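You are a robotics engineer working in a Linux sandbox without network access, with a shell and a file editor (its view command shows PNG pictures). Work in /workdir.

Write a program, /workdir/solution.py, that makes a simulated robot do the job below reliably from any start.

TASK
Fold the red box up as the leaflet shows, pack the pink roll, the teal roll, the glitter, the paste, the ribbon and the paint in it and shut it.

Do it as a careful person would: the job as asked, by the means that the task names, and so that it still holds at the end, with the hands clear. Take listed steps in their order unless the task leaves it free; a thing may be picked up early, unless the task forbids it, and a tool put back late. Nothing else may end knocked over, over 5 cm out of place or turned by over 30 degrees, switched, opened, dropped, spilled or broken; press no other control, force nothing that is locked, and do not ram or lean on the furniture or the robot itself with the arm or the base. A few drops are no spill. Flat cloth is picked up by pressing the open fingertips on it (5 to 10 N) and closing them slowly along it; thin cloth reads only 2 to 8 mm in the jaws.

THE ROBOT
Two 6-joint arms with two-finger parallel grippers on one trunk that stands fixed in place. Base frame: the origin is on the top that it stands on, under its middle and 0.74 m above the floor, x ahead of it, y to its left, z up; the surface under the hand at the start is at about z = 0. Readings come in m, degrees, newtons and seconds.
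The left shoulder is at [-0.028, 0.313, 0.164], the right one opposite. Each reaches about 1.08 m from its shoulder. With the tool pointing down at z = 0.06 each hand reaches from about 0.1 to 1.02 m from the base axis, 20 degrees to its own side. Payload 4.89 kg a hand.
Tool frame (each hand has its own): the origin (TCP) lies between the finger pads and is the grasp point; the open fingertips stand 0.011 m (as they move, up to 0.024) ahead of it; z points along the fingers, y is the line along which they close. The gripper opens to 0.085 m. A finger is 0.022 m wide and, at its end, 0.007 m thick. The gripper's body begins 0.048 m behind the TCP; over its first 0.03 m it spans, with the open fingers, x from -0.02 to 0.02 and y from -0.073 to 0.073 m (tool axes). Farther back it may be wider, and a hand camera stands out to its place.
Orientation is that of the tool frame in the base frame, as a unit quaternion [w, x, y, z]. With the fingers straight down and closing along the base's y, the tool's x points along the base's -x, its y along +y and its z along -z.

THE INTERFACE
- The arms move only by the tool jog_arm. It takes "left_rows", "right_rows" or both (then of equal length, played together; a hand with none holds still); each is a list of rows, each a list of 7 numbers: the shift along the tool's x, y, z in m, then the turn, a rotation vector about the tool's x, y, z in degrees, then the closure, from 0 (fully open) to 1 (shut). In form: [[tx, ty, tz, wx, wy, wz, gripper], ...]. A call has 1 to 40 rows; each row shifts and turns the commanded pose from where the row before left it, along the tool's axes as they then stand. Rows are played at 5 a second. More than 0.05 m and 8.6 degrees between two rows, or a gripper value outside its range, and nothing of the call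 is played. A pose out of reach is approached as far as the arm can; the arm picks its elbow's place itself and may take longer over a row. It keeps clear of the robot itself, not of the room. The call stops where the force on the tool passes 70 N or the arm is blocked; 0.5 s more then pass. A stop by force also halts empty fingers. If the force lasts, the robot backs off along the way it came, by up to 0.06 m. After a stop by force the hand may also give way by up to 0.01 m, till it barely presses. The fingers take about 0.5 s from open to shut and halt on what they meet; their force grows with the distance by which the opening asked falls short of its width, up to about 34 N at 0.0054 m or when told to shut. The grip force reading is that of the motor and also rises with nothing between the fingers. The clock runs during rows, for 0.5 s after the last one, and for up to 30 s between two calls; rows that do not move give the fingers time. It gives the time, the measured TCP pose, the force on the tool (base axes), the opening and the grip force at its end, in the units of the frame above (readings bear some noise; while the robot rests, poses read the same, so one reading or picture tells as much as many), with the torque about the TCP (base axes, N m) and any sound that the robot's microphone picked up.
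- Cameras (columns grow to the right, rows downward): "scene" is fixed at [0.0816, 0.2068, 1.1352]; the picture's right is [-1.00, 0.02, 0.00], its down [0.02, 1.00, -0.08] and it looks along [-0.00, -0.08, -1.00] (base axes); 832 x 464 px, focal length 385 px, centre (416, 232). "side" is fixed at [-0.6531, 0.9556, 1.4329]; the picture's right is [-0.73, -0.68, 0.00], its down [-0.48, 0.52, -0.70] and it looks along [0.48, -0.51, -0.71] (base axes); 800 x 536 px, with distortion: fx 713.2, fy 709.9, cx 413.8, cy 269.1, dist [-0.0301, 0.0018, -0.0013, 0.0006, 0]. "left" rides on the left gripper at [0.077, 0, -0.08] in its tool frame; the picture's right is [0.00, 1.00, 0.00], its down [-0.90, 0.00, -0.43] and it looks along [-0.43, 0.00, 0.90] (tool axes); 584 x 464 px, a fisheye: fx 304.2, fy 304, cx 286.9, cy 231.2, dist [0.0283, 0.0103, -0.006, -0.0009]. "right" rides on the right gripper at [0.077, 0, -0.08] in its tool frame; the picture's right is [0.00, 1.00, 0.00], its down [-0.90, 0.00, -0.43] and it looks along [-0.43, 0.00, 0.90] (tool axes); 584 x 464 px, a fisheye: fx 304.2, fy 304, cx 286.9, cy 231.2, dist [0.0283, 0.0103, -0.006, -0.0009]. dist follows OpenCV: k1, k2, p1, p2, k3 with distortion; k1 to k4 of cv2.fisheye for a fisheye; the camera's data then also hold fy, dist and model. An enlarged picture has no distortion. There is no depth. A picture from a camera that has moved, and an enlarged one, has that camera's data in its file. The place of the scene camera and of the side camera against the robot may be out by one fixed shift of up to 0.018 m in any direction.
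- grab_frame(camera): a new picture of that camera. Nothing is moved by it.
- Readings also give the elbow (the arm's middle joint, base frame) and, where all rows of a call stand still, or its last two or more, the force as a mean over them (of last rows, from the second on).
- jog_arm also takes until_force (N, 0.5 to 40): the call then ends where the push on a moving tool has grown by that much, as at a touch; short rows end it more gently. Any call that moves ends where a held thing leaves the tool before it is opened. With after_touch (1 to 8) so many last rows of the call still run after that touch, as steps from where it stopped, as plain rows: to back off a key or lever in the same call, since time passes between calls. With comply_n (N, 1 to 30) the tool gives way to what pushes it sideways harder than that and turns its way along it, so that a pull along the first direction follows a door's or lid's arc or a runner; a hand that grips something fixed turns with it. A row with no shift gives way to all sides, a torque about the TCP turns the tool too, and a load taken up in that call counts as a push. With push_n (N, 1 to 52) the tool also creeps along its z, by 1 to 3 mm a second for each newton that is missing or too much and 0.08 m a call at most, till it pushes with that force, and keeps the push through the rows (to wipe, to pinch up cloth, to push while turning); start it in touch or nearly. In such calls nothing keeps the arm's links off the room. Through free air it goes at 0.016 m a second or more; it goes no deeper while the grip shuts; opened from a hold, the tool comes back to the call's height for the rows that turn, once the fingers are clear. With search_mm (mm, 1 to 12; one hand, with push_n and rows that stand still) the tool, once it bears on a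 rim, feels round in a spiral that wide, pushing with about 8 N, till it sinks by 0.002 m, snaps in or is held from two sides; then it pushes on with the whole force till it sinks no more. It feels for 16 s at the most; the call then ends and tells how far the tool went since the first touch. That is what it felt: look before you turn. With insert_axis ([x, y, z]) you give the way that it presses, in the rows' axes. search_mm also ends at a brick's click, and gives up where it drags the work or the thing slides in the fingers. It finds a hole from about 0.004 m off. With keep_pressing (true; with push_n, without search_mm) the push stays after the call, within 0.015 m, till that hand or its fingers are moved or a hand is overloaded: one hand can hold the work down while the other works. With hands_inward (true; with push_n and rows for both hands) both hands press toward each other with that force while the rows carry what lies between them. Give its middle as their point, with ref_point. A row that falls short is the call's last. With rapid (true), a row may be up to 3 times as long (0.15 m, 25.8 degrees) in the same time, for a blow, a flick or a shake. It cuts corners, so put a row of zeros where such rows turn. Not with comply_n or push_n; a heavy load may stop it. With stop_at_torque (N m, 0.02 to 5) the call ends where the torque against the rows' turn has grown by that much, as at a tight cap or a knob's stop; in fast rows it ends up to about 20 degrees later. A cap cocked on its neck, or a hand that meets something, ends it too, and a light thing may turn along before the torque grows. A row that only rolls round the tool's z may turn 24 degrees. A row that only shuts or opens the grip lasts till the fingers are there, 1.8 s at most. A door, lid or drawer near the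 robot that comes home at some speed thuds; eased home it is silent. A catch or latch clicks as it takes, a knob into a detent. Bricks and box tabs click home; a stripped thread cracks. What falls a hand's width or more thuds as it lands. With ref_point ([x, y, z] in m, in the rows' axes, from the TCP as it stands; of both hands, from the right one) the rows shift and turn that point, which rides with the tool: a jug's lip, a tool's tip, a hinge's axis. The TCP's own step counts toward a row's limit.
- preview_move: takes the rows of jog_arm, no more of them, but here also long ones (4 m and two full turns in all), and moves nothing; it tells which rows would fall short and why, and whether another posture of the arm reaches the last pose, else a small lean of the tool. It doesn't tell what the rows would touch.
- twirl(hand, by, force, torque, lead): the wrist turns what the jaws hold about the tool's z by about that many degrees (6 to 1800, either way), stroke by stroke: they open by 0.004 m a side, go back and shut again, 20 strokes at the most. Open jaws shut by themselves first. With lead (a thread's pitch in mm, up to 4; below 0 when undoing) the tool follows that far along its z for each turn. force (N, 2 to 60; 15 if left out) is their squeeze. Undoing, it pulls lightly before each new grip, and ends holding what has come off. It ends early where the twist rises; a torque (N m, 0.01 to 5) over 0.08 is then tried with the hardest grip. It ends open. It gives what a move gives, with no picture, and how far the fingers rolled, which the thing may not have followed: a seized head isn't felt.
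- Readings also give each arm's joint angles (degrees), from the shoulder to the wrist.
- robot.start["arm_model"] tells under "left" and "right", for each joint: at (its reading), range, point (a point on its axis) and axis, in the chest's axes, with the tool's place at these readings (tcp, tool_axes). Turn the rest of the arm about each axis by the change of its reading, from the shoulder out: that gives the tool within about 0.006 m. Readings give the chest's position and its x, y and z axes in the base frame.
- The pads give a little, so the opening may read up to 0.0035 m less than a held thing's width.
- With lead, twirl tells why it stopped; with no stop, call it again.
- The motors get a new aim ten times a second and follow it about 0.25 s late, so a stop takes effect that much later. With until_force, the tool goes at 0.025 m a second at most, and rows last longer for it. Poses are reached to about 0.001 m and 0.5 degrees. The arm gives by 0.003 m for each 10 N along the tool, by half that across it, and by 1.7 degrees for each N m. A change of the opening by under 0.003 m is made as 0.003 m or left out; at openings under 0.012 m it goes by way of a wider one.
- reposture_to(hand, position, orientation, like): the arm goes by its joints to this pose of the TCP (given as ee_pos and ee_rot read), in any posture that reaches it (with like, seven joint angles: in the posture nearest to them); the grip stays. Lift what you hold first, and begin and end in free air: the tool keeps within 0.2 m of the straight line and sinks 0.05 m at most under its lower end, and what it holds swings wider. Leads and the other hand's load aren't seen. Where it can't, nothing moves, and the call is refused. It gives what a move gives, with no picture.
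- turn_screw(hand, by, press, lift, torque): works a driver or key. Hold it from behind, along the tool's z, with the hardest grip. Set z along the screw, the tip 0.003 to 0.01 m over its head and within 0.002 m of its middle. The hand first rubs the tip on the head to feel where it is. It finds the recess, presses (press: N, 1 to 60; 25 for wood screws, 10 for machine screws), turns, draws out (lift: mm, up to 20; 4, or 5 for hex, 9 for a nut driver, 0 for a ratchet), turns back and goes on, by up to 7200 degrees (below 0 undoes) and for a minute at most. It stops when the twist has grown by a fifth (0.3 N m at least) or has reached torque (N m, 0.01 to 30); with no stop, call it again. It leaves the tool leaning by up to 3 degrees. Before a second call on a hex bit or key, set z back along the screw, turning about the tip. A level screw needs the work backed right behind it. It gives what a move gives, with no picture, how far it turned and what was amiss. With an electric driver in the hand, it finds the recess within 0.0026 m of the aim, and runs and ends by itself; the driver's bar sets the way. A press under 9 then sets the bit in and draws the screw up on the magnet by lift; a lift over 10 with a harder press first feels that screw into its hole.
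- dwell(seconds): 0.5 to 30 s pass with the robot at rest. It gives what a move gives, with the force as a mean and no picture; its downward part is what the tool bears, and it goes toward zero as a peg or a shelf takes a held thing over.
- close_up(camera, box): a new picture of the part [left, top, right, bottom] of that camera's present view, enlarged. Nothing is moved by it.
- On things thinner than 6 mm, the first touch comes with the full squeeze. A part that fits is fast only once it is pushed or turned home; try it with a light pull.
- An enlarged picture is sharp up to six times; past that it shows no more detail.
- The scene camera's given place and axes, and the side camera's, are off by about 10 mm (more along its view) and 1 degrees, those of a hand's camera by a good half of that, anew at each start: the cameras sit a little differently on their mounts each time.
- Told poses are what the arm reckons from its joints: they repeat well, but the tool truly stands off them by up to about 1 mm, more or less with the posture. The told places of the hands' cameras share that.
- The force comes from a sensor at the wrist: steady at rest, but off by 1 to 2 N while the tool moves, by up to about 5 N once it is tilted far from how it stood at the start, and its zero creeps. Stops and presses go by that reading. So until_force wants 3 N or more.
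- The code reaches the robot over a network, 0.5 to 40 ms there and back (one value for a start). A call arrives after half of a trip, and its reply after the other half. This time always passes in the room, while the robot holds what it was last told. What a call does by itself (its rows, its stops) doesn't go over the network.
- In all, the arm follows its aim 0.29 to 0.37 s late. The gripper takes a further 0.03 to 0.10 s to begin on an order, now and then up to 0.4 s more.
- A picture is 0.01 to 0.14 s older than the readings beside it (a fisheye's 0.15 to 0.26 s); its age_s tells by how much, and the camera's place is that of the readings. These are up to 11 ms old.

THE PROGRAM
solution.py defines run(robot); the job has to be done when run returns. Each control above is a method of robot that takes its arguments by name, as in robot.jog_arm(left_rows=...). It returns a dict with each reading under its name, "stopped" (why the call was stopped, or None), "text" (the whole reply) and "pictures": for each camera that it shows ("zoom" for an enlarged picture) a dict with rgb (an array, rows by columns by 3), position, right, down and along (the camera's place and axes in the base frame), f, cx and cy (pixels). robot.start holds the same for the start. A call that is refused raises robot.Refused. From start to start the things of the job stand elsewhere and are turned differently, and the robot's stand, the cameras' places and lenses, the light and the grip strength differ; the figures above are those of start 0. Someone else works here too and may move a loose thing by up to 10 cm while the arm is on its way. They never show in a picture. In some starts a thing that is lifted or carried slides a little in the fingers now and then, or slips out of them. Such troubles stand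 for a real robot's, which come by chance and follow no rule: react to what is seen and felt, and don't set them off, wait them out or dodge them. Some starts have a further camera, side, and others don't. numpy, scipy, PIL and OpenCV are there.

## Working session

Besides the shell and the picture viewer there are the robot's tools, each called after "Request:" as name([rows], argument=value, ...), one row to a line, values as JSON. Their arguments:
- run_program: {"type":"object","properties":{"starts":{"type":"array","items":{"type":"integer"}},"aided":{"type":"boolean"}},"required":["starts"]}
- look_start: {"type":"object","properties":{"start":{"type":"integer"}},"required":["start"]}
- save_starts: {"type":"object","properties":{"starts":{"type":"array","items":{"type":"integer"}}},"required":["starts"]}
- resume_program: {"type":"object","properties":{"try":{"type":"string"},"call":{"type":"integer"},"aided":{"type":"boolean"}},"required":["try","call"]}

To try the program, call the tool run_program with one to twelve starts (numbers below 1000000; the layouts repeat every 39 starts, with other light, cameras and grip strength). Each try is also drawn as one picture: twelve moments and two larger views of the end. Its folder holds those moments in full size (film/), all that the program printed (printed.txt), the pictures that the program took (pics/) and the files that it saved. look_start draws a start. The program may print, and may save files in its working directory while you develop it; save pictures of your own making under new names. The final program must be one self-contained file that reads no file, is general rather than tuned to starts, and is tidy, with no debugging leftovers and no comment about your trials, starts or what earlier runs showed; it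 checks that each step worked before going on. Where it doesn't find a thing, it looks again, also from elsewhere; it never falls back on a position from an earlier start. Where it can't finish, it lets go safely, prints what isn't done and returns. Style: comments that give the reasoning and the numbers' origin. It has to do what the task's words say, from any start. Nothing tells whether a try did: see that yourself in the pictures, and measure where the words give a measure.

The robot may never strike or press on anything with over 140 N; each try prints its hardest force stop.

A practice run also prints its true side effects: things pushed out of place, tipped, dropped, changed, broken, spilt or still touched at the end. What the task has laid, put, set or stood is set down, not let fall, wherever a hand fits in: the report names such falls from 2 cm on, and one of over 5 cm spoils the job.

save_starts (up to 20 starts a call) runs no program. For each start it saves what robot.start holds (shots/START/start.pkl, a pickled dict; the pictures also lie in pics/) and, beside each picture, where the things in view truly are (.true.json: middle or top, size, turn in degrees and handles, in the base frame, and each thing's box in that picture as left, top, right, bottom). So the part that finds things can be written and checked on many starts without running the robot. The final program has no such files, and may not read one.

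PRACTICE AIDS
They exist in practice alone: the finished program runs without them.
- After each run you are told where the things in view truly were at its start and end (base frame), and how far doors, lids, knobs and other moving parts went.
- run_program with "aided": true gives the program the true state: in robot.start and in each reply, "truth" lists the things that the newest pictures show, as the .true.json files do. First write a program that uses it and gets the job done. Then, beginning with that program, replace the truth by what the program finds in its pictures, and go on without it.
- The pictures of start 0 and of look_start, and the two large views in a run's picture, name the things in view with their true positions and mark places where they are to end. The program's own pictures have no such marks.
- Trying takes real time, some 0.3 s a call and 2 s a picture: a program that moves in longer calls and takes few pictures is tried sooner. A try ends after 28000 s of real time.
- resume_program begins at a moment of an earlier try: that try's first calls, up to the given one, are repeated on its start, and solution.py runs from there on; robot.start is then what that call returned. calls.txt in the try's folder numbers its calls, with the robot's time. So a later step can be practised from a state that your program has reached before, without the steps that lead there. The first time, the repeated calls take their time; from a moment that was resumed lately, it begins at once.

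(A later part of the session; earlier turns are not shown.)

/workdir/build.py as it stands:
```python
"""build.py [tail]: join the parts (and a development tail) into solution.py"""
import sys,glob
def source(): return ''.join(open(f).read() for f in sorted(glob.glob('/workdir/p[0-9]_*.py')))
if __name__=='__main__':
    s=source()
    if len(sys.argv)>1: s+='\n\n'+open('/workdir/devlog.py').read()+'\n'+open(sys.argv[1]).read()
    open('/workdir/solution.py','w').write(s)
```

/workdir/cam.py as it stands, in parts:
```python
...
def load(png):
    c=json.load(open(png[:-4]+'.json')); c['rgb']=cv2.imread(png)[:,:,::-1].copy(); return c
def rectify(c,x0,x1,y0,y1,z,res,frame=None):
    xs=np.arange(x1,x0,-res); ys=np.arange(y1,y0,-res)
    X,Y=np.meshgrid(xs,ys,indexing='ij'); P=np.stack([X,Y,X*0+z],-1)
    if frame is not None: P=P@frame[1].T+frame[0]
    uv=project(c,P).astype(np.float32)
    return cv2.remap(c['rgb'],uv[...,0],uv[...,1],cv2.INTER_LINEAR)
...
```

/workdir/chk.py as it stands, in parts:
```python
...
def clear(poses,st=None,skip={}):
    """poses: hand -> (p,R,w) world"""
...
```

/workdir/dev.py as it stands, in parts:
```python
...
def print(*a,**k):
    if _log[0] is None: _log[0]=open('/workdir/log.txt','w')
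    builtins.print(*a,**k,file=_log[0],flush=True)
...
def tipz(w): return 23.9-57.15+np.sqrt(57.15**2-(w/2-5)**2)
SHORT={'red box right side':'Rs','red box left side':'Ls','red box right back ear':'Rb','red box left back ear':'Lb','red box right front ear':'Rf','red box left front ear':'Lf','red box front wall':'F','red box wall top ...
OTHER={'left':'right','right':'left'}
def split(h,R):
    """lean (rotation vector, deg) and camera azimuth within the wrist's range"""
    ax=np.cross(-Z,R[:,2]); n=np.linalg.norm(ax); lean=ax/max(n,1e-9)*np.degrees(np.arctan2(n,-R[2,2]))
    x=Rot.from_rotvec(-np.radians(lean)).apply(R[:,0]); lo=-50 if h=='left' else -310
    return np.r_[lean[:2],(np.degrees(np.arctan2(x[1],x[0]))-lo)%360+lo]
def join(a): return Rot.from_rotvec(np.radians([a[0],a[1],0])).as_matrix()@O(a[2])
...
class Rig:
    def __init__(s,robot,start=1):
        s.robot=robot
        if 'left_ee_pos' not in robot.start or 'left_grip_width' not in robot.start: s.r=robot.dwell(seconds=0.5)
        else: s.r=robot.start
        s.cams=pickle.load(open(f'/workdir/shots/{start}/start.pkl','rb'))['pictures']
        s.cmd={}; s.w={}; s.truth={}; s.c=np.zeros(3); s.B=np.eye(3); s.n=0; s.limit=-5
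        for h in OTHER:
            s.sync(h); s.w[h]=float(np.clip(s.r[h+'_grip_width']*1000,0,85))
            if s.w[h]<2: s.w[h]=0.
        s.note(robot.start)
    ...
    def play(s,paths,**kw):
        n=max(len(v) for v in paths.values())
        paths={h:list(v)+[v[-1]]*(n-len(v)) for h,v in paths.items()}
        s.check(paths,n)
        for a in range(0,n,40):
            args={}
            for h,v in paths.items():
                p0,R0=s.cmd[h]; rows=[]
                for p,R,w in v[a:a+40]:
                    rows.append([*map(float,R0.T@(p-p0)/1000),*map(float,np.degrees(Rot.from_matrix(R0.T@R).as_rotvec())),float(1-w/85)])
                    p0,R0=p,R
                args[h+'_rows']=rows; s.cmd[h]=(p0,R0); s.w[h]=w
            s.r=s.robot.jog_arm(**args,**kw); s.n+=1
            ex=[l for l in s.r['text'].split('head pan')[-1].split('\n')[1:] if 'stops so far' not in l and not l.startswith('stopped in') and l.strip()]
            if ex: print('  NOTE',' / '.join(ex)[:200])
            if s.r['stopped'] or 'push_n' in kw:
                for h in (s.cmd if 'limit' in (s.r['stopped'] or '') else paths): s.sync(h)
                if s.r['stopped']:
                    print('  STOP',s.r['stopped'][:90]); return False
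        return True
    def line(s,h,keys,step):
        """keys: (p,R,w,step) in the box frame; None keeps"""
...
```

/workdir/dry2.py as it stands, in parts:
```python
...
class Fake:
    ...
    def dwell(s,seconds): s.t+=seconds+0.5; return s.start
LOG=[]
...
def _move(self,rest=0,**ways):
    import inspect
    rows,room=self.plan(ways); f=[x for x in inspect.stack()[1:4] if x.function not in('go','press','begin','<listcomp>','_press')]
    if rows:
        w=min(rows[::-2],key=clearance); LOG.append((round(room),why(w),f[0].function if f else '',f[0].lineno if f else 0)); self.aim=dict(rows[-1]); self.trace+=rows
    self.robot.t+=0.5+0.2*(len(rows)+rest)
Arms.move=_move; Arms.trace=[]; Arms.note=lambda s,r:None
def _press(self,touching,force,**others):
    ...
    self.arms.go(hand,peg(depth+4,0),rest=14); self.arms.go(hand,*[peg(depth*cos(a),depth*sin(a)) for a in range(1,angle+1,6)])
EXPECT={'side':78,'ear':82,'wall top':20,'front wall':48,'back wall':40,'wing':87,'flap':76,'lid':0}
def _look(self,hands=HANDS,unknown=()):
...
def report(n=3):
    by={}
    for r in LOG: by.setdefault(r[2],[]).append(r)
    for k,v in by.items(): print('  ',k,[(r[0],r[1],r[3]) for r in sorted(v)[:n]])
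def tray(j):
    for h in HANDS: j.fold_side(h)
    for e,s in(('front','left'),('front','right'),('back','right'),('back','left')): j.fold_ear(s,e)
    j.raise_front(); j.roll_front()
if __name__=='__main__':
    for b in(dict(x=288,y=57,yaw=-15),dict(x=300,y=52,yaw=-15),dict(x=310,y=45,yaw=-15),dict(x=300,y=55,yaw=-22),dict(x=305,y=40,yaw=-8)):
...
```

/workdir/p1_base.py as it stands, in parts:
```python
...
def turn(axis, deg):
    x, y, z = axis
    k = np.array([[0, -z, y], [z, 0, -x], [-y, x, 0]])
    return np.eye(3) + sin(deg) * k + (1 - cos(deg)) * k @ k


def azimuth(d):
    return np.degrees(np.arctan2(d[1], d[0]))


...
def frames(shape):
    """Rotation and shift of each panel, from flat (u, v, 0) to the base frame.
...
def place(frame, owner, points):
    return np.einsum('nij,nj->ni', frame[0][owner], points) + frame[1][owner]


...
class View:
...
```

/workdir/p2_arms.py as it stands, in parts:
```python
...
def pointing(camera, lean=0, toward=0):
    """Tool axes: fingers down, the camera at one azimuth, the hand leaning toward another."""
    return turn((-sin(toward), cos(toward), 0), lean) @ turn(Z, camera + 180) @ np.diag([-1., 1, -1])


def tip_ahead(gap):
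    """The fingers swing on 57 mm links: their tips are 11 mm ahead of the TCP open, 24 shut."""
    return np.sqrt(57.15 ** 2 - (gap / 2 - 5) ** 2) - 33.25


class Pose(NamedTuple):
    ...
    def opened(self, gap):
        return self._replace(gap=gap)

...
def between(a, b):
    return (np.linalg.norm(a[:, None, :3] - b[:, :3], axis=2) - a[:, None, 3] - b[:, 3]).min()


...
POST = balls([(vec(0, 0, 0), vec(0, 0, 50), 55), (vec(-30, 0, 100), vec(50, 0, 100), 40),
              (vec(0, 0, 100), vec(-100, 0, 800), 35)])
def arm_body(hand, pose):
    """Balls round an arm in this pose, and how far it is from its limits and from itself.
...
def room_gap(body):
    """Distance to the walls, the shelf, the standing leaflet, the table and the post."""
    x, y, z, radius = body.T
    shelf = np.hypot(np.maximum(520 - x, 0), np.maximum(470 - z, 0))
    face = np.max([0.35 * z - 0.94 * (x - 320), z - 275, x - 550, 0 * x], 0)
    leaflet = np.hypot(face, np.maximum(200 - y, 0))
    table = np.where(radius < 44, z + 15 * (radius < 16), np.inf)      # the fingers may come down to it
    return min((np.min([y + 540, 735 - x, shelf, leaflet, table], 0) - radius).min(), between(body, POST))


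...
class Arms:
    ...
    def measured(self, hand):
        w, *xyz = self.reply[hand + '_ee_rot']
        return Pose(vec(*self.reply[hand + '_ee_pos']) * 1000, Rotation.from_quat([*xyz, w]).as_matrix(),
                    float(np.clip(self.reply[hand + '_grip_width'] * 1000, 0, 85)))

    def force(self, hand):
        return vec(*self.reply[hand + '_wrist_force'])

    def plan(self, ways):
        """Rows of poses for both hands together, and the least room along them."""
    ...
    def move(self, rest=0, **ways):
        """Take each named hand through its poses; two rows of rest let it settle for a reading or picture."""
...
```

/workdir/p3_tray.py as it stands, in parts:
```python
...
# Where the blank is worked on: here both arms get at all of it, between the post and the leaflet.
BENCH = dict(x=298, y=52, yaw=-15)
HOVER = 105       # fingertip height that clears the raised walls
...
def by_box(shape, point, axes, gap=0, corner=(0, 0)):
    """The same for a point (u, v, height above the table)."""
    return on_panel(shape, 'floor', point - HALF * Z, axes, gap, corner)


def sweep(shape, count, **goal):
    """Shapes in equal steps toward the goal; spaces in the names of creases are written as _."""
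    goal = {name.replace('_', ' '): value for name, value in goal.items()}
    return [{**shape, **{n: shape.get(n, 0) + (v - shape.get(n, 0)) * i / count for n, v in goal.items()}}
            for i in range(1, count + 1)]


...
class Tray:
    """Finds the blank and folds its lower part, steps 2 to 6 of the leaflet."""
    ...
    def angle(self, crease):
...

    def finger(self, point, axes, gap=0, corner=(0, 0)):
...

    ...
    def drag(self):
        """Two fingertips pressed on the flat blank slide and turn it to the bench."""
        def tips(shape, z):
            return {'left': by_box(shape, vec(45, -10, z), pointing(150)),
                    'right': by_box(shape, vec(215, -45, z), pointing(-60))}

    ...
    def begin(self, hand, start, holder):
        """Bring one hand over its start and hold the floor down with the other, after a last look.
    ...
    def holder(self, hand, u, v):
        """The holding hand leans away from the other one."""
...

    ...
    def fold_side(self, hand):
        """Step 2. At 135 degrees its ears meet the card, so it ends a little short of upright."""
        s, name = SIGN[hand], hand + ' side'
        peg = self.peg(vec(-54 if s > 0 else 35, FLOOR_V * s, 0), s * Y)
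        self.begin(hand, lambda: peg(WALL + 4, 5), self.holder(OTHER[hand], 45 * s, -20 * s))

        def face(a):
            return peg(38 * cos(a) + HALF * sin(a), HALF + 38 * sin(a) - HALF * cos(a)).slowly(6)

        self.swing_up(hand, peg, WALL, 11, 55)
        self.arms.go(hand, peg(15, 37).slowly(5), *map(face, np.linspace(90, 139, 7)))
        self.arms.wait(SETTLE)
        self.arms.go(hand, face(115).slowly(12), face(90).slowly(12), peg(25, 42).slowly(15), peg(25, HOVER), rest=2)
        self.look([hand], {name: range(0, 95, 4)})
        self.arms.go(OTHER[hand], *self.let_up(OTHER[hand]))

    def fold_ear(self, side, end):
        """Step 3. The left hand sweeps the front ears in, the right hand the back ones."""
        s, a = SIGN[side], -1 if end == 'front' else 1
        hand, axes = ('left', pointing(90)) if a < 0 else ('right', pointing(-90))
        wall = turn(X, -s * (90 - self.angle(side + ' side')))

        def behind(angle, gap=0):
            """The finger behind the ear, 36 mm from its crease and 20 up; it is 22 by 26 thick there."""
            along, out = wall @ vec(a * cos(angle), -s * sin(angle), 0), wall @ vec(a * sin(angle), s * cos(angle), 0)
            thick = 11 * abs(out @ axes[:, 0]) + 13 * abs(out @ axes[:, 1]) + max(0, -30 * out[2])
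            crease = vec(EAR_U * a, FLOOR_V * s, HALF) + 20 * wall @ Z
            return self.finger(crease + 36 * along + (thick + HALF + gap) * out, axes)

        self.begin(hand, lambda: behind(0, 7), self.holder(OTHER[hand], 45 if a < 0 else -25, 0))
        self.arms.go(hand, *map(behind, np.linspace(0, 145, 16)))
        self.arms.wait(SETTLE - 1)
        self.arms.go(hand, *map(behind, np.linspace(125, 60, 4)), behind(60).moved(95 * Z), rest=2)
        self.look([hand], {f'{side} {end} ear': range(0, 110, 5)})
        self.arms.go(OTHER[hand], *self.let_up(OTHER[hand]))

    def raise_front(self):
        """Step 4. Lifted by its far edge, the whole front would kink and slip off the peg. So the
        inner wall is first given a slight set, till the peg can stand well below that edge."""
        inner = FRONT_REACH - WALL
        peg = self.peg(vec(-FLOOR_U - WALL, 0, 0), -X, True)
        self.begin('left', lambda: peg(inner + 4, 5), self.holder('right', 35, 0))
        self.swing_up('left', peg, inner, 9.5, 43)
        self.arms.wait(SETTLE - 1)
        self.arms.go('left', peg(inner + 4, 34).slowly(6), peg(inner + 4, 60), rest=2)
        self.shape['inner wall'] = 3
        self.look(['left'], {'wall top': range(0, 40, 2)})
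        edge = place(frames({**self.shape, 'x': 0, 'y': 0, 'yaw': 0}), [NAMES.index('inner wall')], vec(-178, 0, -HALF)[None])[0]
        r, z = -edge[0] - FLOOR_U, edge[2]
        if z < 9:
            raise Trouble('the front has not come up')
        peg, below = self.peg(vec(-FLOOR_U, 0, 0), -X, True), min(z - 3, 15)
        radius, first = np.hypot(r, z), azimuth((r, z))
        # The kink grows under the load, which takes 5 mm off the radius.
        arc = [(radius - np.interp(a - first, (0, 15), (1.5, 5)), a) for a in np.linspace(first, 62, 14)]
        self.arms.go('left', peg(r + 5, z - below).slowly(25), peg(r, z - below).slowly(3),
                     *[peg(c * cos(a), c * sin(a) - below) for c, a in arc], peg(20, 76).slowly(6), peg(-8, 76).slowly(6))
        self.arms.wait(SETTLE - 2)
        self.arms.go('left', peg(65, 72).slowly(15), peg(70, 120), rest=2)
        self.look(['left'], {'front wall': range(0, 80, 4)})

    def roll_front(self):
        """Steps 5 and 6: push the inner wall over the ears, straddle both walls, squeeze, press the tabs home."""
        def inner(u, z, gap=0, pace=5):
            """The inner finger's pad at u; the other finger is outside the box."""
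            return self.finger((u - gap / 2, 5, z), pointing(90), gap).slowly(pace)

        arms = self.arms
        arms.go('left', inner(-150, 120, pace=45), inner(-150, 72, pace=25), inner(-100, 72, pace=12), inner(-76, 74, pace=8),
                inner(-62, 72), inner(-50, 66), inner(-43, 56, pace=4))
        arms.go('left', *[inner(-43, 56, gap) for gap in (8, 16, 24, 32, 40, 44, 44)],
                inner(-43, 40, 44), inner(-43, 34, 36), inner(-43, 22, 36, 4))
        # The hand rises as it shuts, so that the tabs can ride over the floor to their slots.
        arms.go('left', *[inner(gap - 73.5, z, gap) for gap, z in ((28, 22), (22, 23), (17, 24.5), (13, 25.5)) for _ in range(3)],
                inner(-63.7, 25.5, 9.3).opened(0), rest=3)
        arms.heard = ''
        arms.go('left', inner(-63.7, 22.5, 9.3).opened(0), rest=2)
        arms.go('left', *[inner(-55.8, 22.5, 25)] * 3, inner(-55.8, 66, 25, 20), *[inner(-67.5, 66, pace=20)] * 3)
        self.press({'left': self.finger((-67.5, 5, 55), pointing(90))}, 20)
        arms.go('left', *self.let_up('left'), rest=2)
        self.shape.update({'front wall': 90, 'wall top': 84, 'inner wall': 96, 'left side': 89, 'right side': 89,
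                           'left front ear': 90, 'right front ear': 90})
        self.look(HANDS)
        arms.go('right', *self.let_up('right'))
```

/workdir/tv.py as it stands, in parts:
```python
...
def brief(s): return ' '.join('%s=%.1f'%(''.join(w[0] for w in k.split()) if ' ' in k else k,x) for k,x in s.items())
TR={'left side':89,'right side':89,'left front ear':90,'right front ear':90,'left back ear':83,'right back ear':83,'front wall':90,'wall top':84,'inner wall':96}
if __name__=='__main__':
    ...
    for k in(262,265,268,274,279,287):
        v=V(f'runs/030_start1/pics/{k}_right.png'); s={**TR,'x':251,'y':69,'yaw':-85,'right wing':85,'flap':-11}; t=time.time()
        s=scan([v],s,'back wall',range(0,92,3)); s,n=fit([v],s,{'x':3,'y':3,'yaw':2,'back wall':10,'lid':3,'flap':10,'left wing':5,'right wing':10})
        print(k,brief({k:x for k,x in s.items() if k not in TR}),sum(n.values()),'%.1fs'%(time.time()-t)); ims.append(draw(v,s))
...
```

```bash
cd /workdir; python3 - <<'E'
import cam,cv2,numpy as np,pickle
ims=[]
for s in range(39):
    d=pickle.load(open(f'shots/{s}/start.pkl','rb'))['pictures']
    c=d['scene']
    im=cam.rectify(c,0.2,0.7,0.05,0.7,0,0.003); im=im[:,:,::-1].copy()
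    for x in(0.33,0.535): cv2.line(im,(0,int((0.7-x)/.003)),(999,int((0.7-x)/.003)),(0,255,255),1)
    cv2.line(im,(int((0.7-.2)/.003),0),(int((0.7-.2)/.003),999),(0,255,255),1); cv2.putText(im,str(s),(2,12),0,0.45,(0,255,0),1); ims.append(im)
ims.append(ims[0]*0)
cv2.imwrite('/tmp/m.png',np.vstack([np.hstack(ims[i:i+8]) for i in range(0,40,8)]))
E
```

```text
(no output)
```

View /tmp/m.png

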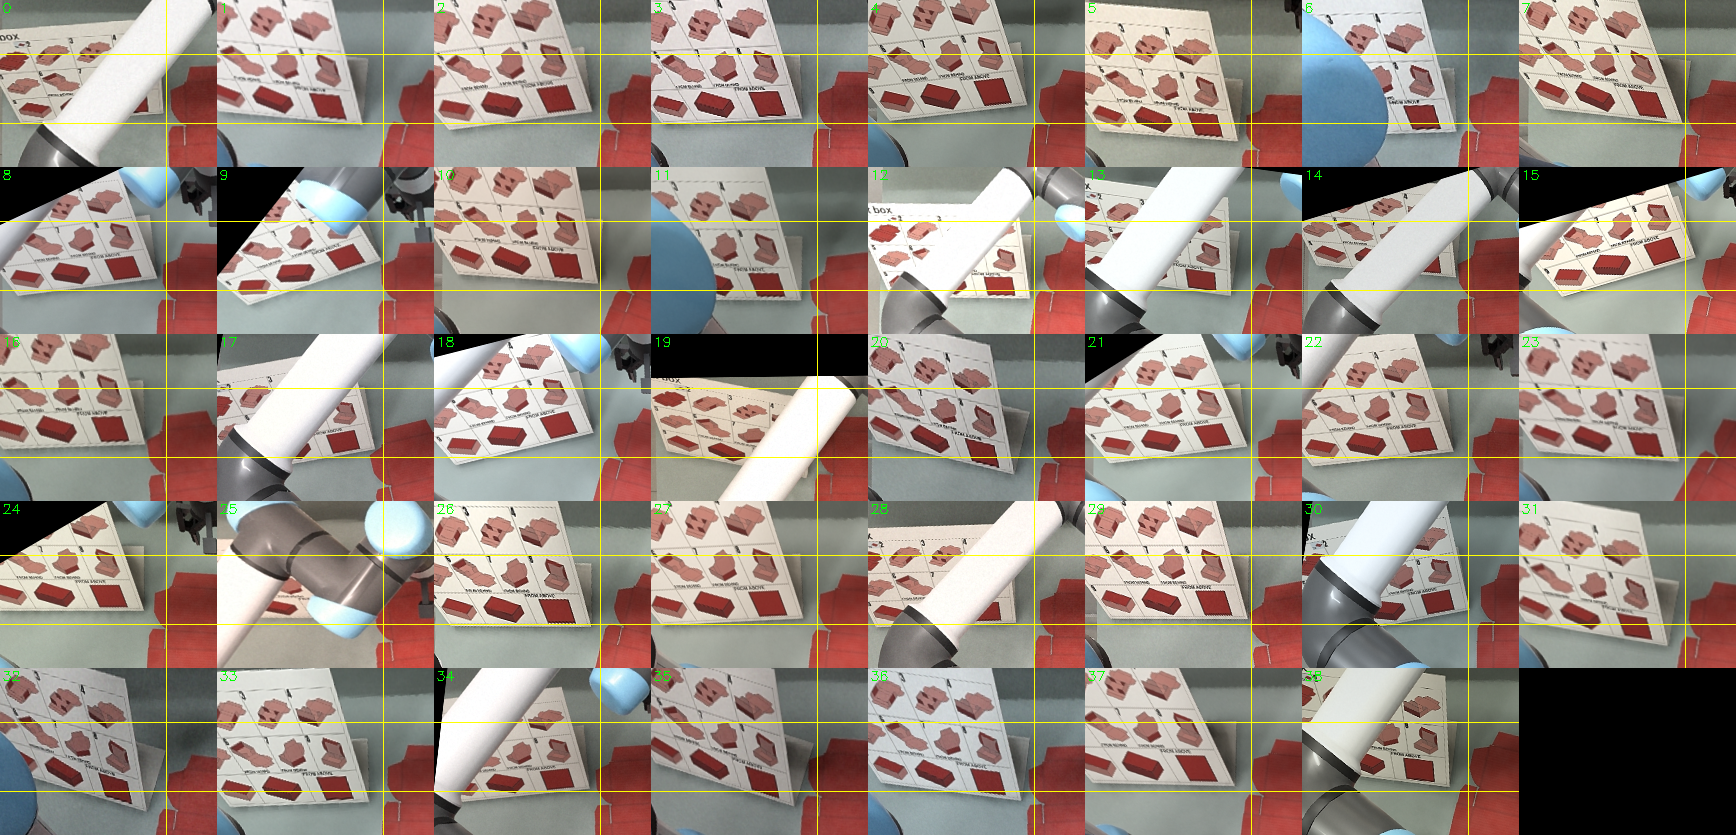

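```bash
cd /workdir; python3 - <<'E'
import cam,cv2,numpy as np,pickle
ims=[]
for s in range(39):
    d=pickle.load(open(f'shots/{s}/start.pkl','rb'))['pictures']
    c=d['left']; r=0.0016
    im=cam.rectify(c,0.24,0.60,0.12,0.42,0,r); im=im[:,:,::-1].copy()
    for x in(0.3,0.35,0.4,0.55): cv2.line(im,(0,int((0.6-x)/r)),(999,int((0.6-x)/r)),(0,255,255),1)
    for y in(0.2,0.25): cv2.line(im,(int((0.42-y)/r),0),(int((0.42-y)/r),999),(0,255,255),1)
    cv2.putText(im,str(s),(2,12),0,0.45,(0,255,0),1); ims.append(im)
ims.append(ims[0]*0)
cv2.imwrite('/tmp/m.png',np.vstack([np.hstack(ims[i:i+10]) for i in range(0,40,10)]))
E
```

```text
(no output)
```

View /tmp/m.png

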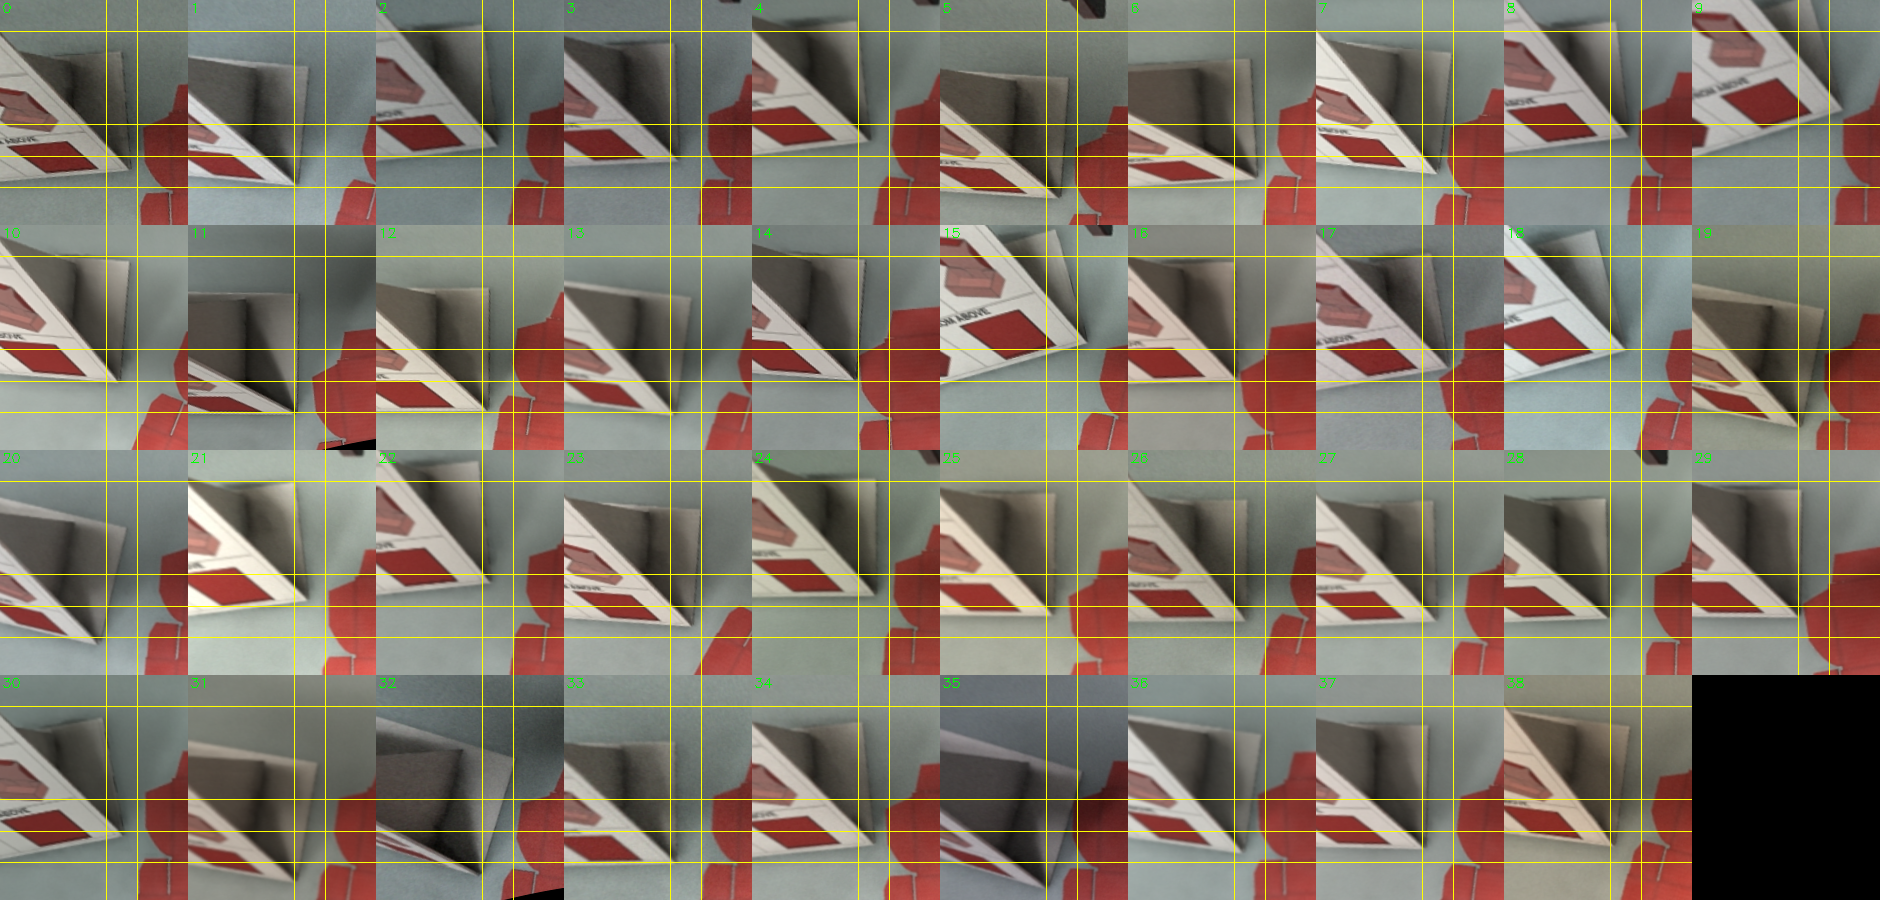

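```bash
cd /workdir; cat > env.py <<'E'
"""development only: leaflet and board of every layout, fine hand model"""
import numpy as np,json,glob
PX=[((131,169),(121,52)),((296,184),(307,68)),((496,146),(482,25)),((677,160),(673,43)),((869,140),(858,22)),((1059,197),(1067,78)),((1256,178),(1249,59)),((1436,173),(1450,53)),((1627,136),(1616,22)),((1841,110),(1803,0)),((116,381),(128,262)),((296,413),(297,293)),((488,410),(488,289)),((673,415),(690,297)),((856,380),(864,259)),((1086,342),(1054,230)),((1237,380),(1234,262)),((1448,370),(1430,254)),((1625,349),(1593,231)),((1799,426),(1823,309)),((97,644),(125,528)),((307,599),(295,482)),((490,582),(478,461)),((691,626),(699,509)),((875,596),(874,479)),((1052,615),(1054,493)),((1245,620),(1246,500)),((1435,620),(1433,501)),((1607,617),(1604,498)),((1798,615),(1801,490)),((121,835),(102,719)),((297,881),(316,764)),((481,875),(513,758)),((674,862),(672,741)),((872,844),(862,722)),((1046,888),(1081,771)),((1241,852),(1260,735)),((1425,847),(1427,726)),((1615,846),(1629,726))]
LEAF=[];BOARD=[];BOX=[];GOODS=[]
for s,(a,b) in enumerate(PX):
    f=lambda p:np.array([600-(p[1]-225*(s//10))*1.6,420-(p[0]-188*(s%10))*1.6]); a,b=f(a),f(b); d=(b-a)/np.linalg.norm(b-a); LEAF.append((*a,*d))
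    T={}
    for fn in glob.glob(f'/workdir/shots/{s}/pics/*.true.json'):
        for t in json.load(open(fn))['things']: T[t['name'] if t['name']!='roll' else 'roll%d'%(t['centre'][1]<-0.18)]=t
    g=T.get('board of kit goods')
    if g: BOARD.append((g['centre'][0]*1000,g['centre'][1]*1000,g['yaw']+90))
    else:
        n,o=next((n,o) for n,o in(('ribbon',(72,38)),('glitter',(0,38)),('paint',(72,-38))) if n in T); y=np.radians(T[n]['yaw']+90); c=np.array(T[n]['centre'][:2])*1000-np.array([[np.cos(y),-np.sin(y)],[np.sin(y),np.cos(y)]])@o; BOARD.append((*c,np.degrees(y)))
    g=T['red box']; BOX.append((g['centre'][0]*1000,g['centre'][1]*1000,g['yaw']+90))
LEAF,BOARD,BOX=map(np.array,(LEAF,BOARD,BOX))
def leaf(P,which=slice(None)):
    """P: rows x,y,z,radius -> least gap for each layout"""
    L=LEAF[which]; d=P[None,:,:2]-L[:,None,:2]; a=d[...,0]*L[:,None,2]+d[...,1]*L[:,None,3]; b=-d[...,0]*L[:,None,3]+d[...,1]*L[:,None,2]; z=P[None,:,2]
    face=np.max([0.40*z-0.917*a,z-270+0*a,a-192,0*a],0)
    return (np.hypot(face,np.maximum(np.maximum(-b,b-400),0))-P[None,:,3]).min(1)
def board(P,which=slice(None),top=8):
    B=BOARD[which]; d=P[None,:,:2]-B[:,None,:2]; c,s=np.cos(np.radians(B[:,None,2])),np.sin(np.radians(B[:,None,2])); a=d[...,0]*c+d[...,1]*s; b=-d[...,0]*s+d[...,1]*c
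    e=lambda A,Bb,h:np.sqrt(np.maximum(abs(a)-A,0)**2+np.maximum(abs(b)-Bb,0)**2+np.maximum(P[None,:,2]-h,0)**2)
    return (np.minimum(e(110,75,8),e(93,60,27))-P[None,:,3]).min(1)
def tipz(w): return 23.9-57.15+np.sqrt(57.15**2-(w/2-5)**2)
def hand_pts(w):
    t=tipz(w); P=[]
    for s in(1,-1):
        for back,hx,y in((0,11,7),(7,13,8),(20,13,15),(35,13,22),(51,13,31),(70,19,46),(88,19,61)):
            yy=w/2+y if back<=51 else y+(w/2)*(0.28 if back==88 else 0.6)
            P+=[(x,s*q,t-back) for x in(-hx,0,hx) for q in((w/2,yy) if back<51 else (yy/2,yy))]
    P+=[(x,y,-48) for x in(-20,0,20) for y in(-20,0,20)]
    P+=[(42*np.cos(a),42*np.sin(a),z) for a in np.radians(range(0,360,30)) for z in(-80,-105,-130,-160)]
    P+=[(x,y,z) for x in(55,75,97) for y in(-20,20) for z in(-68,-105)]
    return np.array(P,float)
def hand(p): P=hand_pts(p.gap)@p.axes.T+p.at; return np.c_[P,0*P[:,0]]
E
cat > /tmp/o.py <<'E'
import sys; sys.path.insert(0,'/workdir')
from dry2 import *
import env
print(np.round([env.BOARD.min(0),env.BOARD.max(0)]))
def card(shape):
    P=place(frames(shape),EDGE_OF,EDGE_AT); return np.c_[P,0*P[:,0]]
def gap(h,p):
    b,sp=arm_body(h,p); arm=b[b[:,3]>41]; H=env.hand(p); A=np.vstack([arm,H])
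    return min((env.leaf(A).min(),'leaf'),(between(A,POST),'post'),(env.board(H).min(),'board'),(sp,'joint'))
res=[]
for x in range(270,315,8):
  for y in range(30,66,5):
    for yaw in range(-24,1,4):
        s=dict(x=x,y=y,yaw=yaw); c=card(s); out=[(env.leaf(c).min()+5,'card/leaf'),(env.board(c).min()+5,'card/board')]
        if min(out)[0]<6: continue
        def peg(h,cr,o,r,ci):
            ax=pointing(azimuth(o)+180*ci,1.5,azimuth(-o)); return gap(h,by_box(s,cr+o*r,ax,corner=(11 if ci else -11,0)))
        a=[(peg('left',vec(-58,FLOOR_V,0),Y,55,ci),ci) for ci in(0,1)]; a=max(a); out.append((a[0][0],'Ls %s %d'%(a[0][1],a[1])))
        a=max((peg('right',vec(u,-FLOOR_V,0),-Y,55,0),u) for u in(35,55)); out.append((a[0][0],'Rs %s %d'%(a[0][1],a[1])))
        a=max((peg('left',vec(-FLOOR_U,v,0),-X,111,1),v) for v in(0,15,30)); out.append((a[0][0],'F %s %d'%(a[0][1],a[1])))
        res.append((min(out)[0],x,y,yaw,[(round(a),b) for a,b in out]))
for r in sorted(res,reverse=True)[:10]: print(r[1:])
E
python3 /tmp/o.py
```

```text
[[ 120. -187.  -13.]
 [ 148. -172.   13.]]
(270, 55, -12, [(29, 'card/leaf'), (14, 'card/board'), (15, 'Ls leaf 1'), (14, 'Rs board 55'), (30, 'F post 30')])
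(278, 55, -8, [(21, 'card/leaf'), (13, 'card/board'), (14, 'Ls leaf 1'), (30, 'Rs board 55'), (17, 'F post 30')])
(270, 55, -8, [(24, 'card/leaf'), (12, 'card/board'), (16, 'Ls leaf 1'), (24, 'Rs board 55'), (15, 'F post 30')])
(270, 60, -8, [(21, 'card/leaf'), (17, 'card/board'), (12, 'Ls leaf 1'), (26, 'Rs board 55'), (20, 'F post 30')])
(286, 55, -8, [(18, 'card/leaf'), (14, 'card/board'), (11, 'Ls leaf 1'), (37, 'Rs board 55'), (20, 'F post 30')])
(278, 50, -12, [(30, 'card/leaf'), (11, 'card/board'), (14, 'Ls leaf 1'), (19, 'Rs board 55'), (26, 'F post 30')])
(294, 55, -4, [(11, 'card/leaf'), (11, 'card/board'), (12, 'Ls leaf 1'), (55, 'Rs board 55'), (12, 'F post 30')])
(286, 50, -12, [(27, 'card/leaf'), (12, 'card/board'), (11, 'Ls leaf 1'), (26, 'Rs board 55'), (29, 'F post 30')])
(270, 65, -4, [(16, 'card/leaf'), (19, 'card/board'), (12, 'Ls joint 1'), (38, 'Rs board 55'), (11, 'F post 30')])
(270, 60, -12, [(25, 'card/leaf'), (19, 'card/board'), (11, 'Ls leaf 1'), (17, 'Rs board 55'), (34, 'F joint 30')])
```

```bash
cd /workdir; python3 - <<'E'
s=open('p3_tray.py').read()
s=s.replace("BENCH = dict(x=298, y=52, yaw=-15)","BENCH = dict(x=279, y=53, yaw=-10)")
s=s.replace("peg = self.peg(vec(-54 if s > 0 else 35, FLOOR_V * s, 0), s * Y)","peg = self.peg(vec(-58 if s > 0 else 52, FLOOR_V * s, 0), s * Y, s > 0)")
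s=s.replace("vec(-FLOOR_U - WALL, 0, 0), -X, True","vec(-FLOOR_U - WALL, 30, 0), -X, True").replace("vec(-FLOOR_U, 0, 0), -X, True","vec(-FLOOR_U, 30, 0), -X, True").replace("self.holder('right', 35, 0))","self.holder('right', 35, 25))")
open('p3_tray.py','w').write(s)
s=open('p2_arms.py').read()
s=s.replace("""    face = np.max([0.35 * z - 0.94 * (x - 320), z - 275, x - 550, 0 * x], 0)
    leaflet = np.hypot(face, np.maximum(200 - y, 0))""","""    face = np.max([0.4 * z - 0.92 * (x - 305), z - 270, x - 560, 0 * x], 0)
    leaflet = np.hypot(face, np.maximum(np.interp(x, (305, 420), (225, 190)) - y, 0))""")
open('p2_arms.py','w').write(s)
s=open('dry2.py').read()
a=s.index('def why'); b=s.index('Arms.move=')
s=s[:a]+'''import env
WHICH=[slice(None)]
def gaps(row):
    out=[]; B={}
    for h,p in row.items():
        b,sp=arm_body(h,p); H=env.hand(p); A=B[h]=np.vstack([b[b[:,3]>41],H]); x,y,z,r=A.T
        out+=[(sp,h[0]+' joint'),(between(A,POST),h[0]+' post'),(env.leaf(A,WHICH[0]).min(),h[0]+' leaf'),(env.board(H,WHICH[0]).min()+BOARD_OK[0],h[0]+' board'),
              ((y+540-r).min(),h[0]+' wallR'),((735-x-r).min(),h[0]+' wallF'),((np.hypot(np.maximum(520-x,0),np.maximum(470-z,0))-r).min(),h[0]+' shelf'),(H[48:,2].min()+10,h[0]+' table')]
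    if len(B)>1: out.append((between(*B.values()),'arms'))
    return min(out)
BOARD_OK=[0]
def _move(self,rest=0,**ways):
    import sys
    rows,room=self.plan(ways); f=sys._getframe(1)
    while f.f_code.co_name in('go','press','begin','_press','_swing'): f=f.f_back
    if rows:
        w=min(map(gaps,rows[::-1])); LOG.append((round(w[0]),w[1],f.f_code.co_name,f.f_lineno,round(room))); self.aim=dict(rows[-1]); self.trace+=rows
    self.robot.t+=0.5+0.2*(len(rows)+rest)
'''+s[b:]
s=s.replace("print('  ',k,[(r[0],r[1],r[3]) for r in sorted(v)[:n]])","print('  ',k,[(r[0],r[1],r[3]) for r in sorted(v)[:n]],'guard',min(r[4] for r in v))")
s=s[:s.index("if __name__")]+'''def card(shape):
    P=place(frames(shape),EDGE_OF,EDGE_AT); return np.c_[P,0*P[:,0]]
if __name__=='__main__':
    for k in range(39):
        LOG.clear(); WHICH[0]=slice(k,k+1); r=Fake(pickle.load(open(f'shots/{k}/start.pkl','rb'))); j=Tray(r); j.shape=s0=dict(zip(('x','y','yaw'),env.BOX[k]))
        c=[card(s) for s in sweep(s0,10,**BENCH)]; c0=card(s0)
        j.arms.move(2,left=[Pose(vec(275,20,240),pointing(250))],right=[Pose(vec(440,-250,230),pointing(-40))])
        j.drag(); print(k,env.BOX[k],min(LOG),'card leaf %.0f->%.0f board %.0f->%.0f'%(env.leaf(c0,WHICH[0])[0],min(env.leaf(x,WHICH[0])[0] for x in c),env.board(c0,WHICH[0])[0],min(env.board(x,WHICH[0])[0] for x in c)))
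    LOG.clear(); WHICH[0]=slice(None); tray(j); report(4)
'''
open('dry2.py','w').write(s)
E
python3 dry2.py
```

```text
0 [173.  63.   2.] (20, 'arms', 'drag', 526, 25) card leaf 18->22 board 28->25
1 [154.  68. -15.] (20, 'l table', 'drag', 528, 37) card leaf 77->58 board 21->19
2 [167.  75.  -8.] (20, 'l table', 'drag', 528, 37) card leaf 55->50 board 18->11
3 [184.  71.  -1.] (20, 'l table', 'drag', 528, 37) card leaf 47->49 board 38->27
4 [184. 100.  -7.] (20, 'l table', 'drag', 528, 37) card leaf 31->38 board 55->18
5 [142.  84.  -1.] (12, 'arms', 'drag', 526, 12) card leaf 19->22 board 51->27
6 [185.  76.  -5.] (13, 'l shelf', '<module>', 51, 13) card leaf 18->17 board 44->29
7 [168. 102.  -5.] (19, 'arms', 'drag', 526, 19) card leaf 12->17 board 73->36
8 [183.  95.  -2.] (19, 'arms', 'drag', 526, 19) card leaf 10->17 board 52->15
9 [180.  64.   0.] (20, 'l table', 'drag', 528, 37) card leaf 7->2 board 24->26
10 [167.  87. -21.] (20, 'l table', 'drag', 528, 37) card leaf 69->53 board 33->30
11 [144.  75.   6.] (14, 'arms', 'drag', 526, 14) card leaf 23->32 board 26->28
12 [188. 100.  -7.] (20, 'l table', 'drag', 528, 37) card leaf 18->22 board 78->42
13 [173.  78. -16.] (20, 'l table', 'drag', 528, 37) card leaf 58->54 board 11->13
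14 [170.  96.   6.] (14, 'arms', 'drag', 526, 14) card leaf 7->16 board 56->25
15 [151.  84. -13.] (20, 'l table', 'drag', 528, 37) card leaf 33->20 board 45->36
16 [154.  94.   7.] (11, 'arms', 'drag', 526, 11) card leaf 0->11 board 36->37
17 [150.  68.  13.] (9, 'arms', 'drag', 526, 17) card leaf 0->0 board 20->23
18 [176.  83. -14.] (20, 'l table', 'drag', 528, 37) card leaf 68->55 board 16->8
19 [160.  93.  -2.] (10, 'l leaf', 'drag', 533, 34) card leaf 15->19 board 52->29
20 [184.  62.  -5.] (20, 'l table', 'drag', 528, 37) card leaf 64->65 board 17->13
21 [150.  65.   1.] (17, 'arms', 'drag', 526, 24) card leaf 36->41 board 28->30
22 [173.  77.  -6.] (20, 'l table', 'drag', 528, 37) card leaf 57->60 board 30->30
23 [173.  98. -29.] (17, 'arms', 'drag', 526, 21) card leaf 37->26 board 12->10
24 [183.  91.  -2.] (20, 'arms', 'drag', 526, 20) card leaf 14->20 board 53->28
25 [153.  64.   6.] (16, 'arms', 'drag', 526, 16) card leaf 28->35 board 31->20
26 [183.  75. -13.] (20, 'l table', 'drag', 528, 37) card leaf 51->47 board 35->32
27 [158.  75.  -6.] (20, 'l table', 'drag', 528, 37) card leaf 50->42 board 36->27
28 [170.  57.  -1.] (20, 'l table', 'drag', 528, 37) card leaf 77->71 board 21->18
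29 [159.  64.   9.] (16, 'arms', 'drag', 526, 23) card leaf 26->34 board 19->21
30 [185.  59.   0.] (20, 'l table', 'drag', 528, 37) card leaf 46->43 board 25->19
31 [153.  89.  -9.] (4, 'l leaf', 'drag', 533, 34) card leaf 37->39 board 46->27
32 [152.  92.  -8.] (9, 'l leaf', 'drag', 533, 34) card leaf 35->36 board 35->12
33 [175.  58.  -3.] (20, 'l table', 'drag', 528, 37) card leaf 58->54 board 25->24
34 [160.  68.   3.] (15, 'arms', 'drag', 526, 21) card leaf 26->33 board 24->16
35 [160.  96.  -3.] (-12, 'l leaf', 'drag', 533, 34) card leaf 1->4 board 60->26
36 [183.  75.   2.] (19, 'arms', 'drag', 526, 24) card leaf 16->21 board 40->41
37 [169.  85.  -7.] (20, 'l table', 'drag', 528, 37) card leaf 50->48 board 52->32
38 [174. 103. -14.] (20, 'l table', 'drag', 528, 37) card leaf 38->38 board 53->27
   fold_side [(14, 'l leaf', 605), (15, 'l leaf', 600), (17, 'l leaf', 605), (17, 'l table', 600)] guard 27
   fold_ear [(5, 'l post', 626), (11, 'arms', 626), (11, 'l post', 625), (12, 'l post', 628)] guard 1
   raise_front [(17, 'l table', 638), (18, 'l table', 638), (19, 'r table', 637), (19, 'r table', 640)] guard 21
   roll_front [(19, 'r table', 664), (19, 'r table', 666), (19, 'r table', 669), (19, 'r table', 672)] guard 25
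```

```bash
cd /workdir; python3 - <<'E'
s=open('p3_tray.py').read()
s=s.replace("by_box(shape, vec(45, -10, z), pointing(150))","by_box(shape, vec(10, -25, z), pointing(110))")
old=s[s.index("        hand, axes = ('left', pointing(90))"):s.index("        self.begin(hand, lambda: behind(0, 7)")]
new='''        hand = 'left' if a < 0 else 'right'
        wall = turn(X, -s * (90 - self.angle(side + ' side')))

        def behind(angle, gap=0):
            """The finger behind the ear, 36 mm from its crease and 20 up; it is 22 by 26 thick there."""
            axes = pointing(-90 * a, np.interp(angle, (0, 80), (12 * (a < 0), 0)))      # leans off the post
            along, out = wall @ vec(a * cos(angle), -s * sin(angle), 0), wall @ vec(a * sin(angle), s * cos(angle), 0)
            thick = 11 * abs(out @ axes[:, 0]) + 13 * abs(out @ axes[:, 1]) + max(0, -30 * out[2])
            crease = vec(EAR_U * a, FLOOR_V * s, HALF) + 20 * wall @ Z
            return self.finger(crease + 36 * along + (thick + HALF + gap) * out, axes)

'''
s=s.replace(old,new).replace("45 if a < 0 else -25, 0","55 if a < 0 else -25, -15 * s")
open('p3_tray.py','w').write(s)
s=open('dry2.py').read()
s=s.replace("j.drag(); print(k,","j.drag(); min(LOG)[0]<18 and print(k,").replace("(H[48:,2].min()+10,h[0]+' table')","(H[48:,2].min()+20,h[0]+' table')")
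open('dry2.py','w').write(s)
E
python3 dry2.py; cat > devlog.py <<'E'
# ---- development only
import sys as _sys, pickle as _pickle, builtins as _b, os as _os
_SHORT={'left side':'Ls','right side':'Rs','right back ear':'Rb','left back ear':'Lb','right front ear':'Rf','left front ear':'Lf','front wall':'F','wall top':'T','inner wall':'I','back wall':'B','lid':'Lid','flap':'Fl','right wing':'Rw','left wing':'Lw'}
_LOG=open('log.txt','w'); _TRUTH={}; _CALLS=[0]
def log(*a): _b.print(*a,file=_LOG,flush=True)
def _fm(v): return '('+' '.join('%.1f'%x for x in v)+')'
def _where():
    f=_sys._getframe(2)
    while f.f_code.co_name in('go','move','wait','look','_move','note','<listcomp>','begin','track'): f=f.f_back
    return '%s:%d'%(f.f_code.co_name,f.f_lineno)
_note0=Arms.note
def _note(self,reply):
    self.reply=reply; _CALLS[0]+=1; s=_JOB[0].shape; R=turn(Z,s['yaw']); out=[]
    for h in HANDS:
        m=self.measured(h); f=self.force(h); tip=m.at+m.axes[:,2]*tip_ahead(m.gap)
        out.append('%s%s F%s w%.1f'%(h[0],_fm((tip-vec(s['x'],s['y'],0))@R),_fm(f@R),m.gap))
    ex=[l for l in reply['text'].split('head pan')[-1].split('\n')[1:] if 'stops so far' not in l and not l.startswith('stopped in') and l.strip()]
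    log('#%d %.0fs'%(_CALLS[0],reply['time']),_where(),' | '.join(out),' / '.join(ex)[:120],('STOP '+reply['stopped'][:100]) if reply['stopped'] else '')
    _note0(self,reply)
Arms.note=_note
def _view(self,hand):
    r=self.robot.grab_frame(camera=hand); _CALLS[0]+=1
    for t in r.get('truth') or []: _TRUTH[t['name'].replace('red box ','').replace('lid wing','wing').replace('lid flap','flap')+('%d'%(len([k for k in _TRUTH if k.startswith('roll')])) if t['name']=='roll' else '')]=t
    return View(r['pictures'][hand],self.cameras[hand])
Tray.view=_view
_fit0=fit; _AGREE=[0]
def fit(*a,**k):
    r=_fit0(*a,**k); _AGREE[0]=sum(r[1].values()); return r
_track0=Tray.track
def _track(self,views,unknown=(),*a,**k):
    ok=_track0(self,views,unknown,*a,**k); s=self.shape; b=_TRUTH.get('red box')
    log('  #%d LOOK'%_CALLS[0],_where(),'ok' if ok else 'BAD',_AGREE[0],'%.1f %.1f %.1f'%(s['x'],s['y'],s['yaw']),'[%.0f %.0f %.0f]'%(b['centre'][0]*1000,b['centre'][1]*1000,b['yaw']+90) if b else '',
        ' '.join('%s=%.0f%s'%(k,s.get(n,0),'[%.0f]'%_TRUTH[n]['now'] if n in _TRUTH else '') for n,k in _SHORT.items() if n in unknown or s.get(n) or abs(_TRUTH.get(n,{}).get('now',0))>2))
    _TRUTH.clear(); _pickle.dump((s,{h:(c.gain,c.mount) for h,c in self.cameras.items()},self.arms.aim and {h:tuple(p) for h,p in self.arms.aim.items()}),open('state_%d.pkl'%_CALLS[0],'wb'))
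    return ok
Tray.track=_track
_JOB=[None]; _init0=Tray.__init__
def _init(self,robot): _JOB[0]=self; _init0(self,robot)
Tray.__init__=_init
def resumed(cls,robot,start,calls,state=None,shape=None):
    """a job in the middle of an earlier try"""
    _CALLS[0]=calls; r=robot.start
    if 'left_ee_pos' not in r or 'left_grip_width' not in r: r=robot.dwell(seconds=0.5); _CALLS[0]+=1
    class P:
        def __getattr__(s,k): return getattr(robot,k)
    p=P(); p.start=dict(r,pictures=_pickle.load(open('/workdir/shots/%d/start.pkl'%(start%39),'rb'))['pictures']); j=cls(p)
    for h in HANDS:
        if j.arms.aim[h].gap<11: j.arms.aim[h]=j.arms.aim[h].opened(0)
    if state:
        j.shape,c,aim=_pickle.load(open('/workdir/runs/'+state,'rb'))
        for h in HANDS: j.cameras[h].gain,j.cameras[h].mount=c[h]
    else:
        for h,m in _pickle.load(open('/workdir/mount1.pkl','rb')).items(): j.cameras[h].mount=m
    if shape: j.shape={**j.shape,**shape}
    return j
E
```

```text
0 [173.  63.   2.] (12, 'arms', 'drag', 526, 12) card leaf 18->22 board 28->25
1 [154.  68. -15.] (11, 'l post', 'drag', 528, 13) card leaf 77->58 board 21->19
5 [142.  84.  -1.] (4, 'arms', 'drag', 526, 4) card leaf 19->22 board 51->27
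6 [185.  76.  -5.] (13, 'l shelf', '<module>', 51, 13) card leaf 18->17 board 44->29
7 [168. 102.  -5.] (11, 'arms', 'drag', 526, 17) card leaf 12->17 board 73->36
8 [183.  95.  -2.] (13, 'arms', 'drag', 526, 13) card leaf 10->17 board 52->15
11 [144.  75.   6.] (3, 'arms', 'drag', 526, 3) card leaf 23->32 board 26->28
14 [170.  96.   6.] (6, 'arms', 'drag', 526, 6) card leaf 7->16 board 56->25
15 [151.  84. -13.] (16, 'l post', 'drag', 528, 20) card leaf 33->20 board 45->36
16 [154.  94.   7.] (0, 'arms', 'drag', 526, 0) card leaf 0->11 board 36->37
17 [150.  68.  13.] (-7, 'arms', 'drag', 526, -7) card leaf 0->0 board 20->23
19 [160.  93.  -2.] (8, 'arms', 'drag', 526, 8) card leaf 15->19 board 52->29
21 [150.  65.   1.] (8, 'arms', 'drag', 526, 8) card leaf 36->41 board 28->30
24 [183.  91.  -2.] (14, 'arms', 'drag', 526, 14) card leaf 14->20 board 53->28
25 [153.  64.   6.] (7, 'arms', 'drag', 526, 7) card leaf 28->35 board 31->20
29 [159.  64.   9.] (3, 'arms', 'drag', 526, 3) card leaf 26->34 board 19->21
31 [153.  89.  -9.] (17, 'arms', 'drag', 526, 23) card leaf 37->39 board 46->27
32 [152.  92.  -8.] (14, 'arms', 'drag', 526, 21) card leaf 35->36 board 35->12
34 [160.  68.   3.] (6, 'arms', 'drag', 526, 6) card leaf 26->33 board 24->16
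35 [160.  96.  -3.] (7, 'arms', 'drag', 526, 13) card leaf 1->4 board 60->26
36 [183.  75.   2.] (12, 'arms', 'drag', 526, 12) card leaf 16->21 board 40->41
   fold_side [(14, 'l leaf', 605), (15, 'l leaf', 600), (17, 'l leaf', 605), (23, 'r board', 605)] guard 27
   fold_ear [(11, 'arms', 627), (14, 'r leaf', 626), (15, 'r leaf', 626), (17, 'l post', 627)] guard 4
   raise_front [(22, 'l post', 638), (22, 'l post', 639), (22, 'l post', 639), (22, 'l post', 652)] guard 21
   roll_front [(26, 'arms', 665), (29, 'r table', 667), (29, 'r table', 670), (29, 'r table', 673)] guard 25
```

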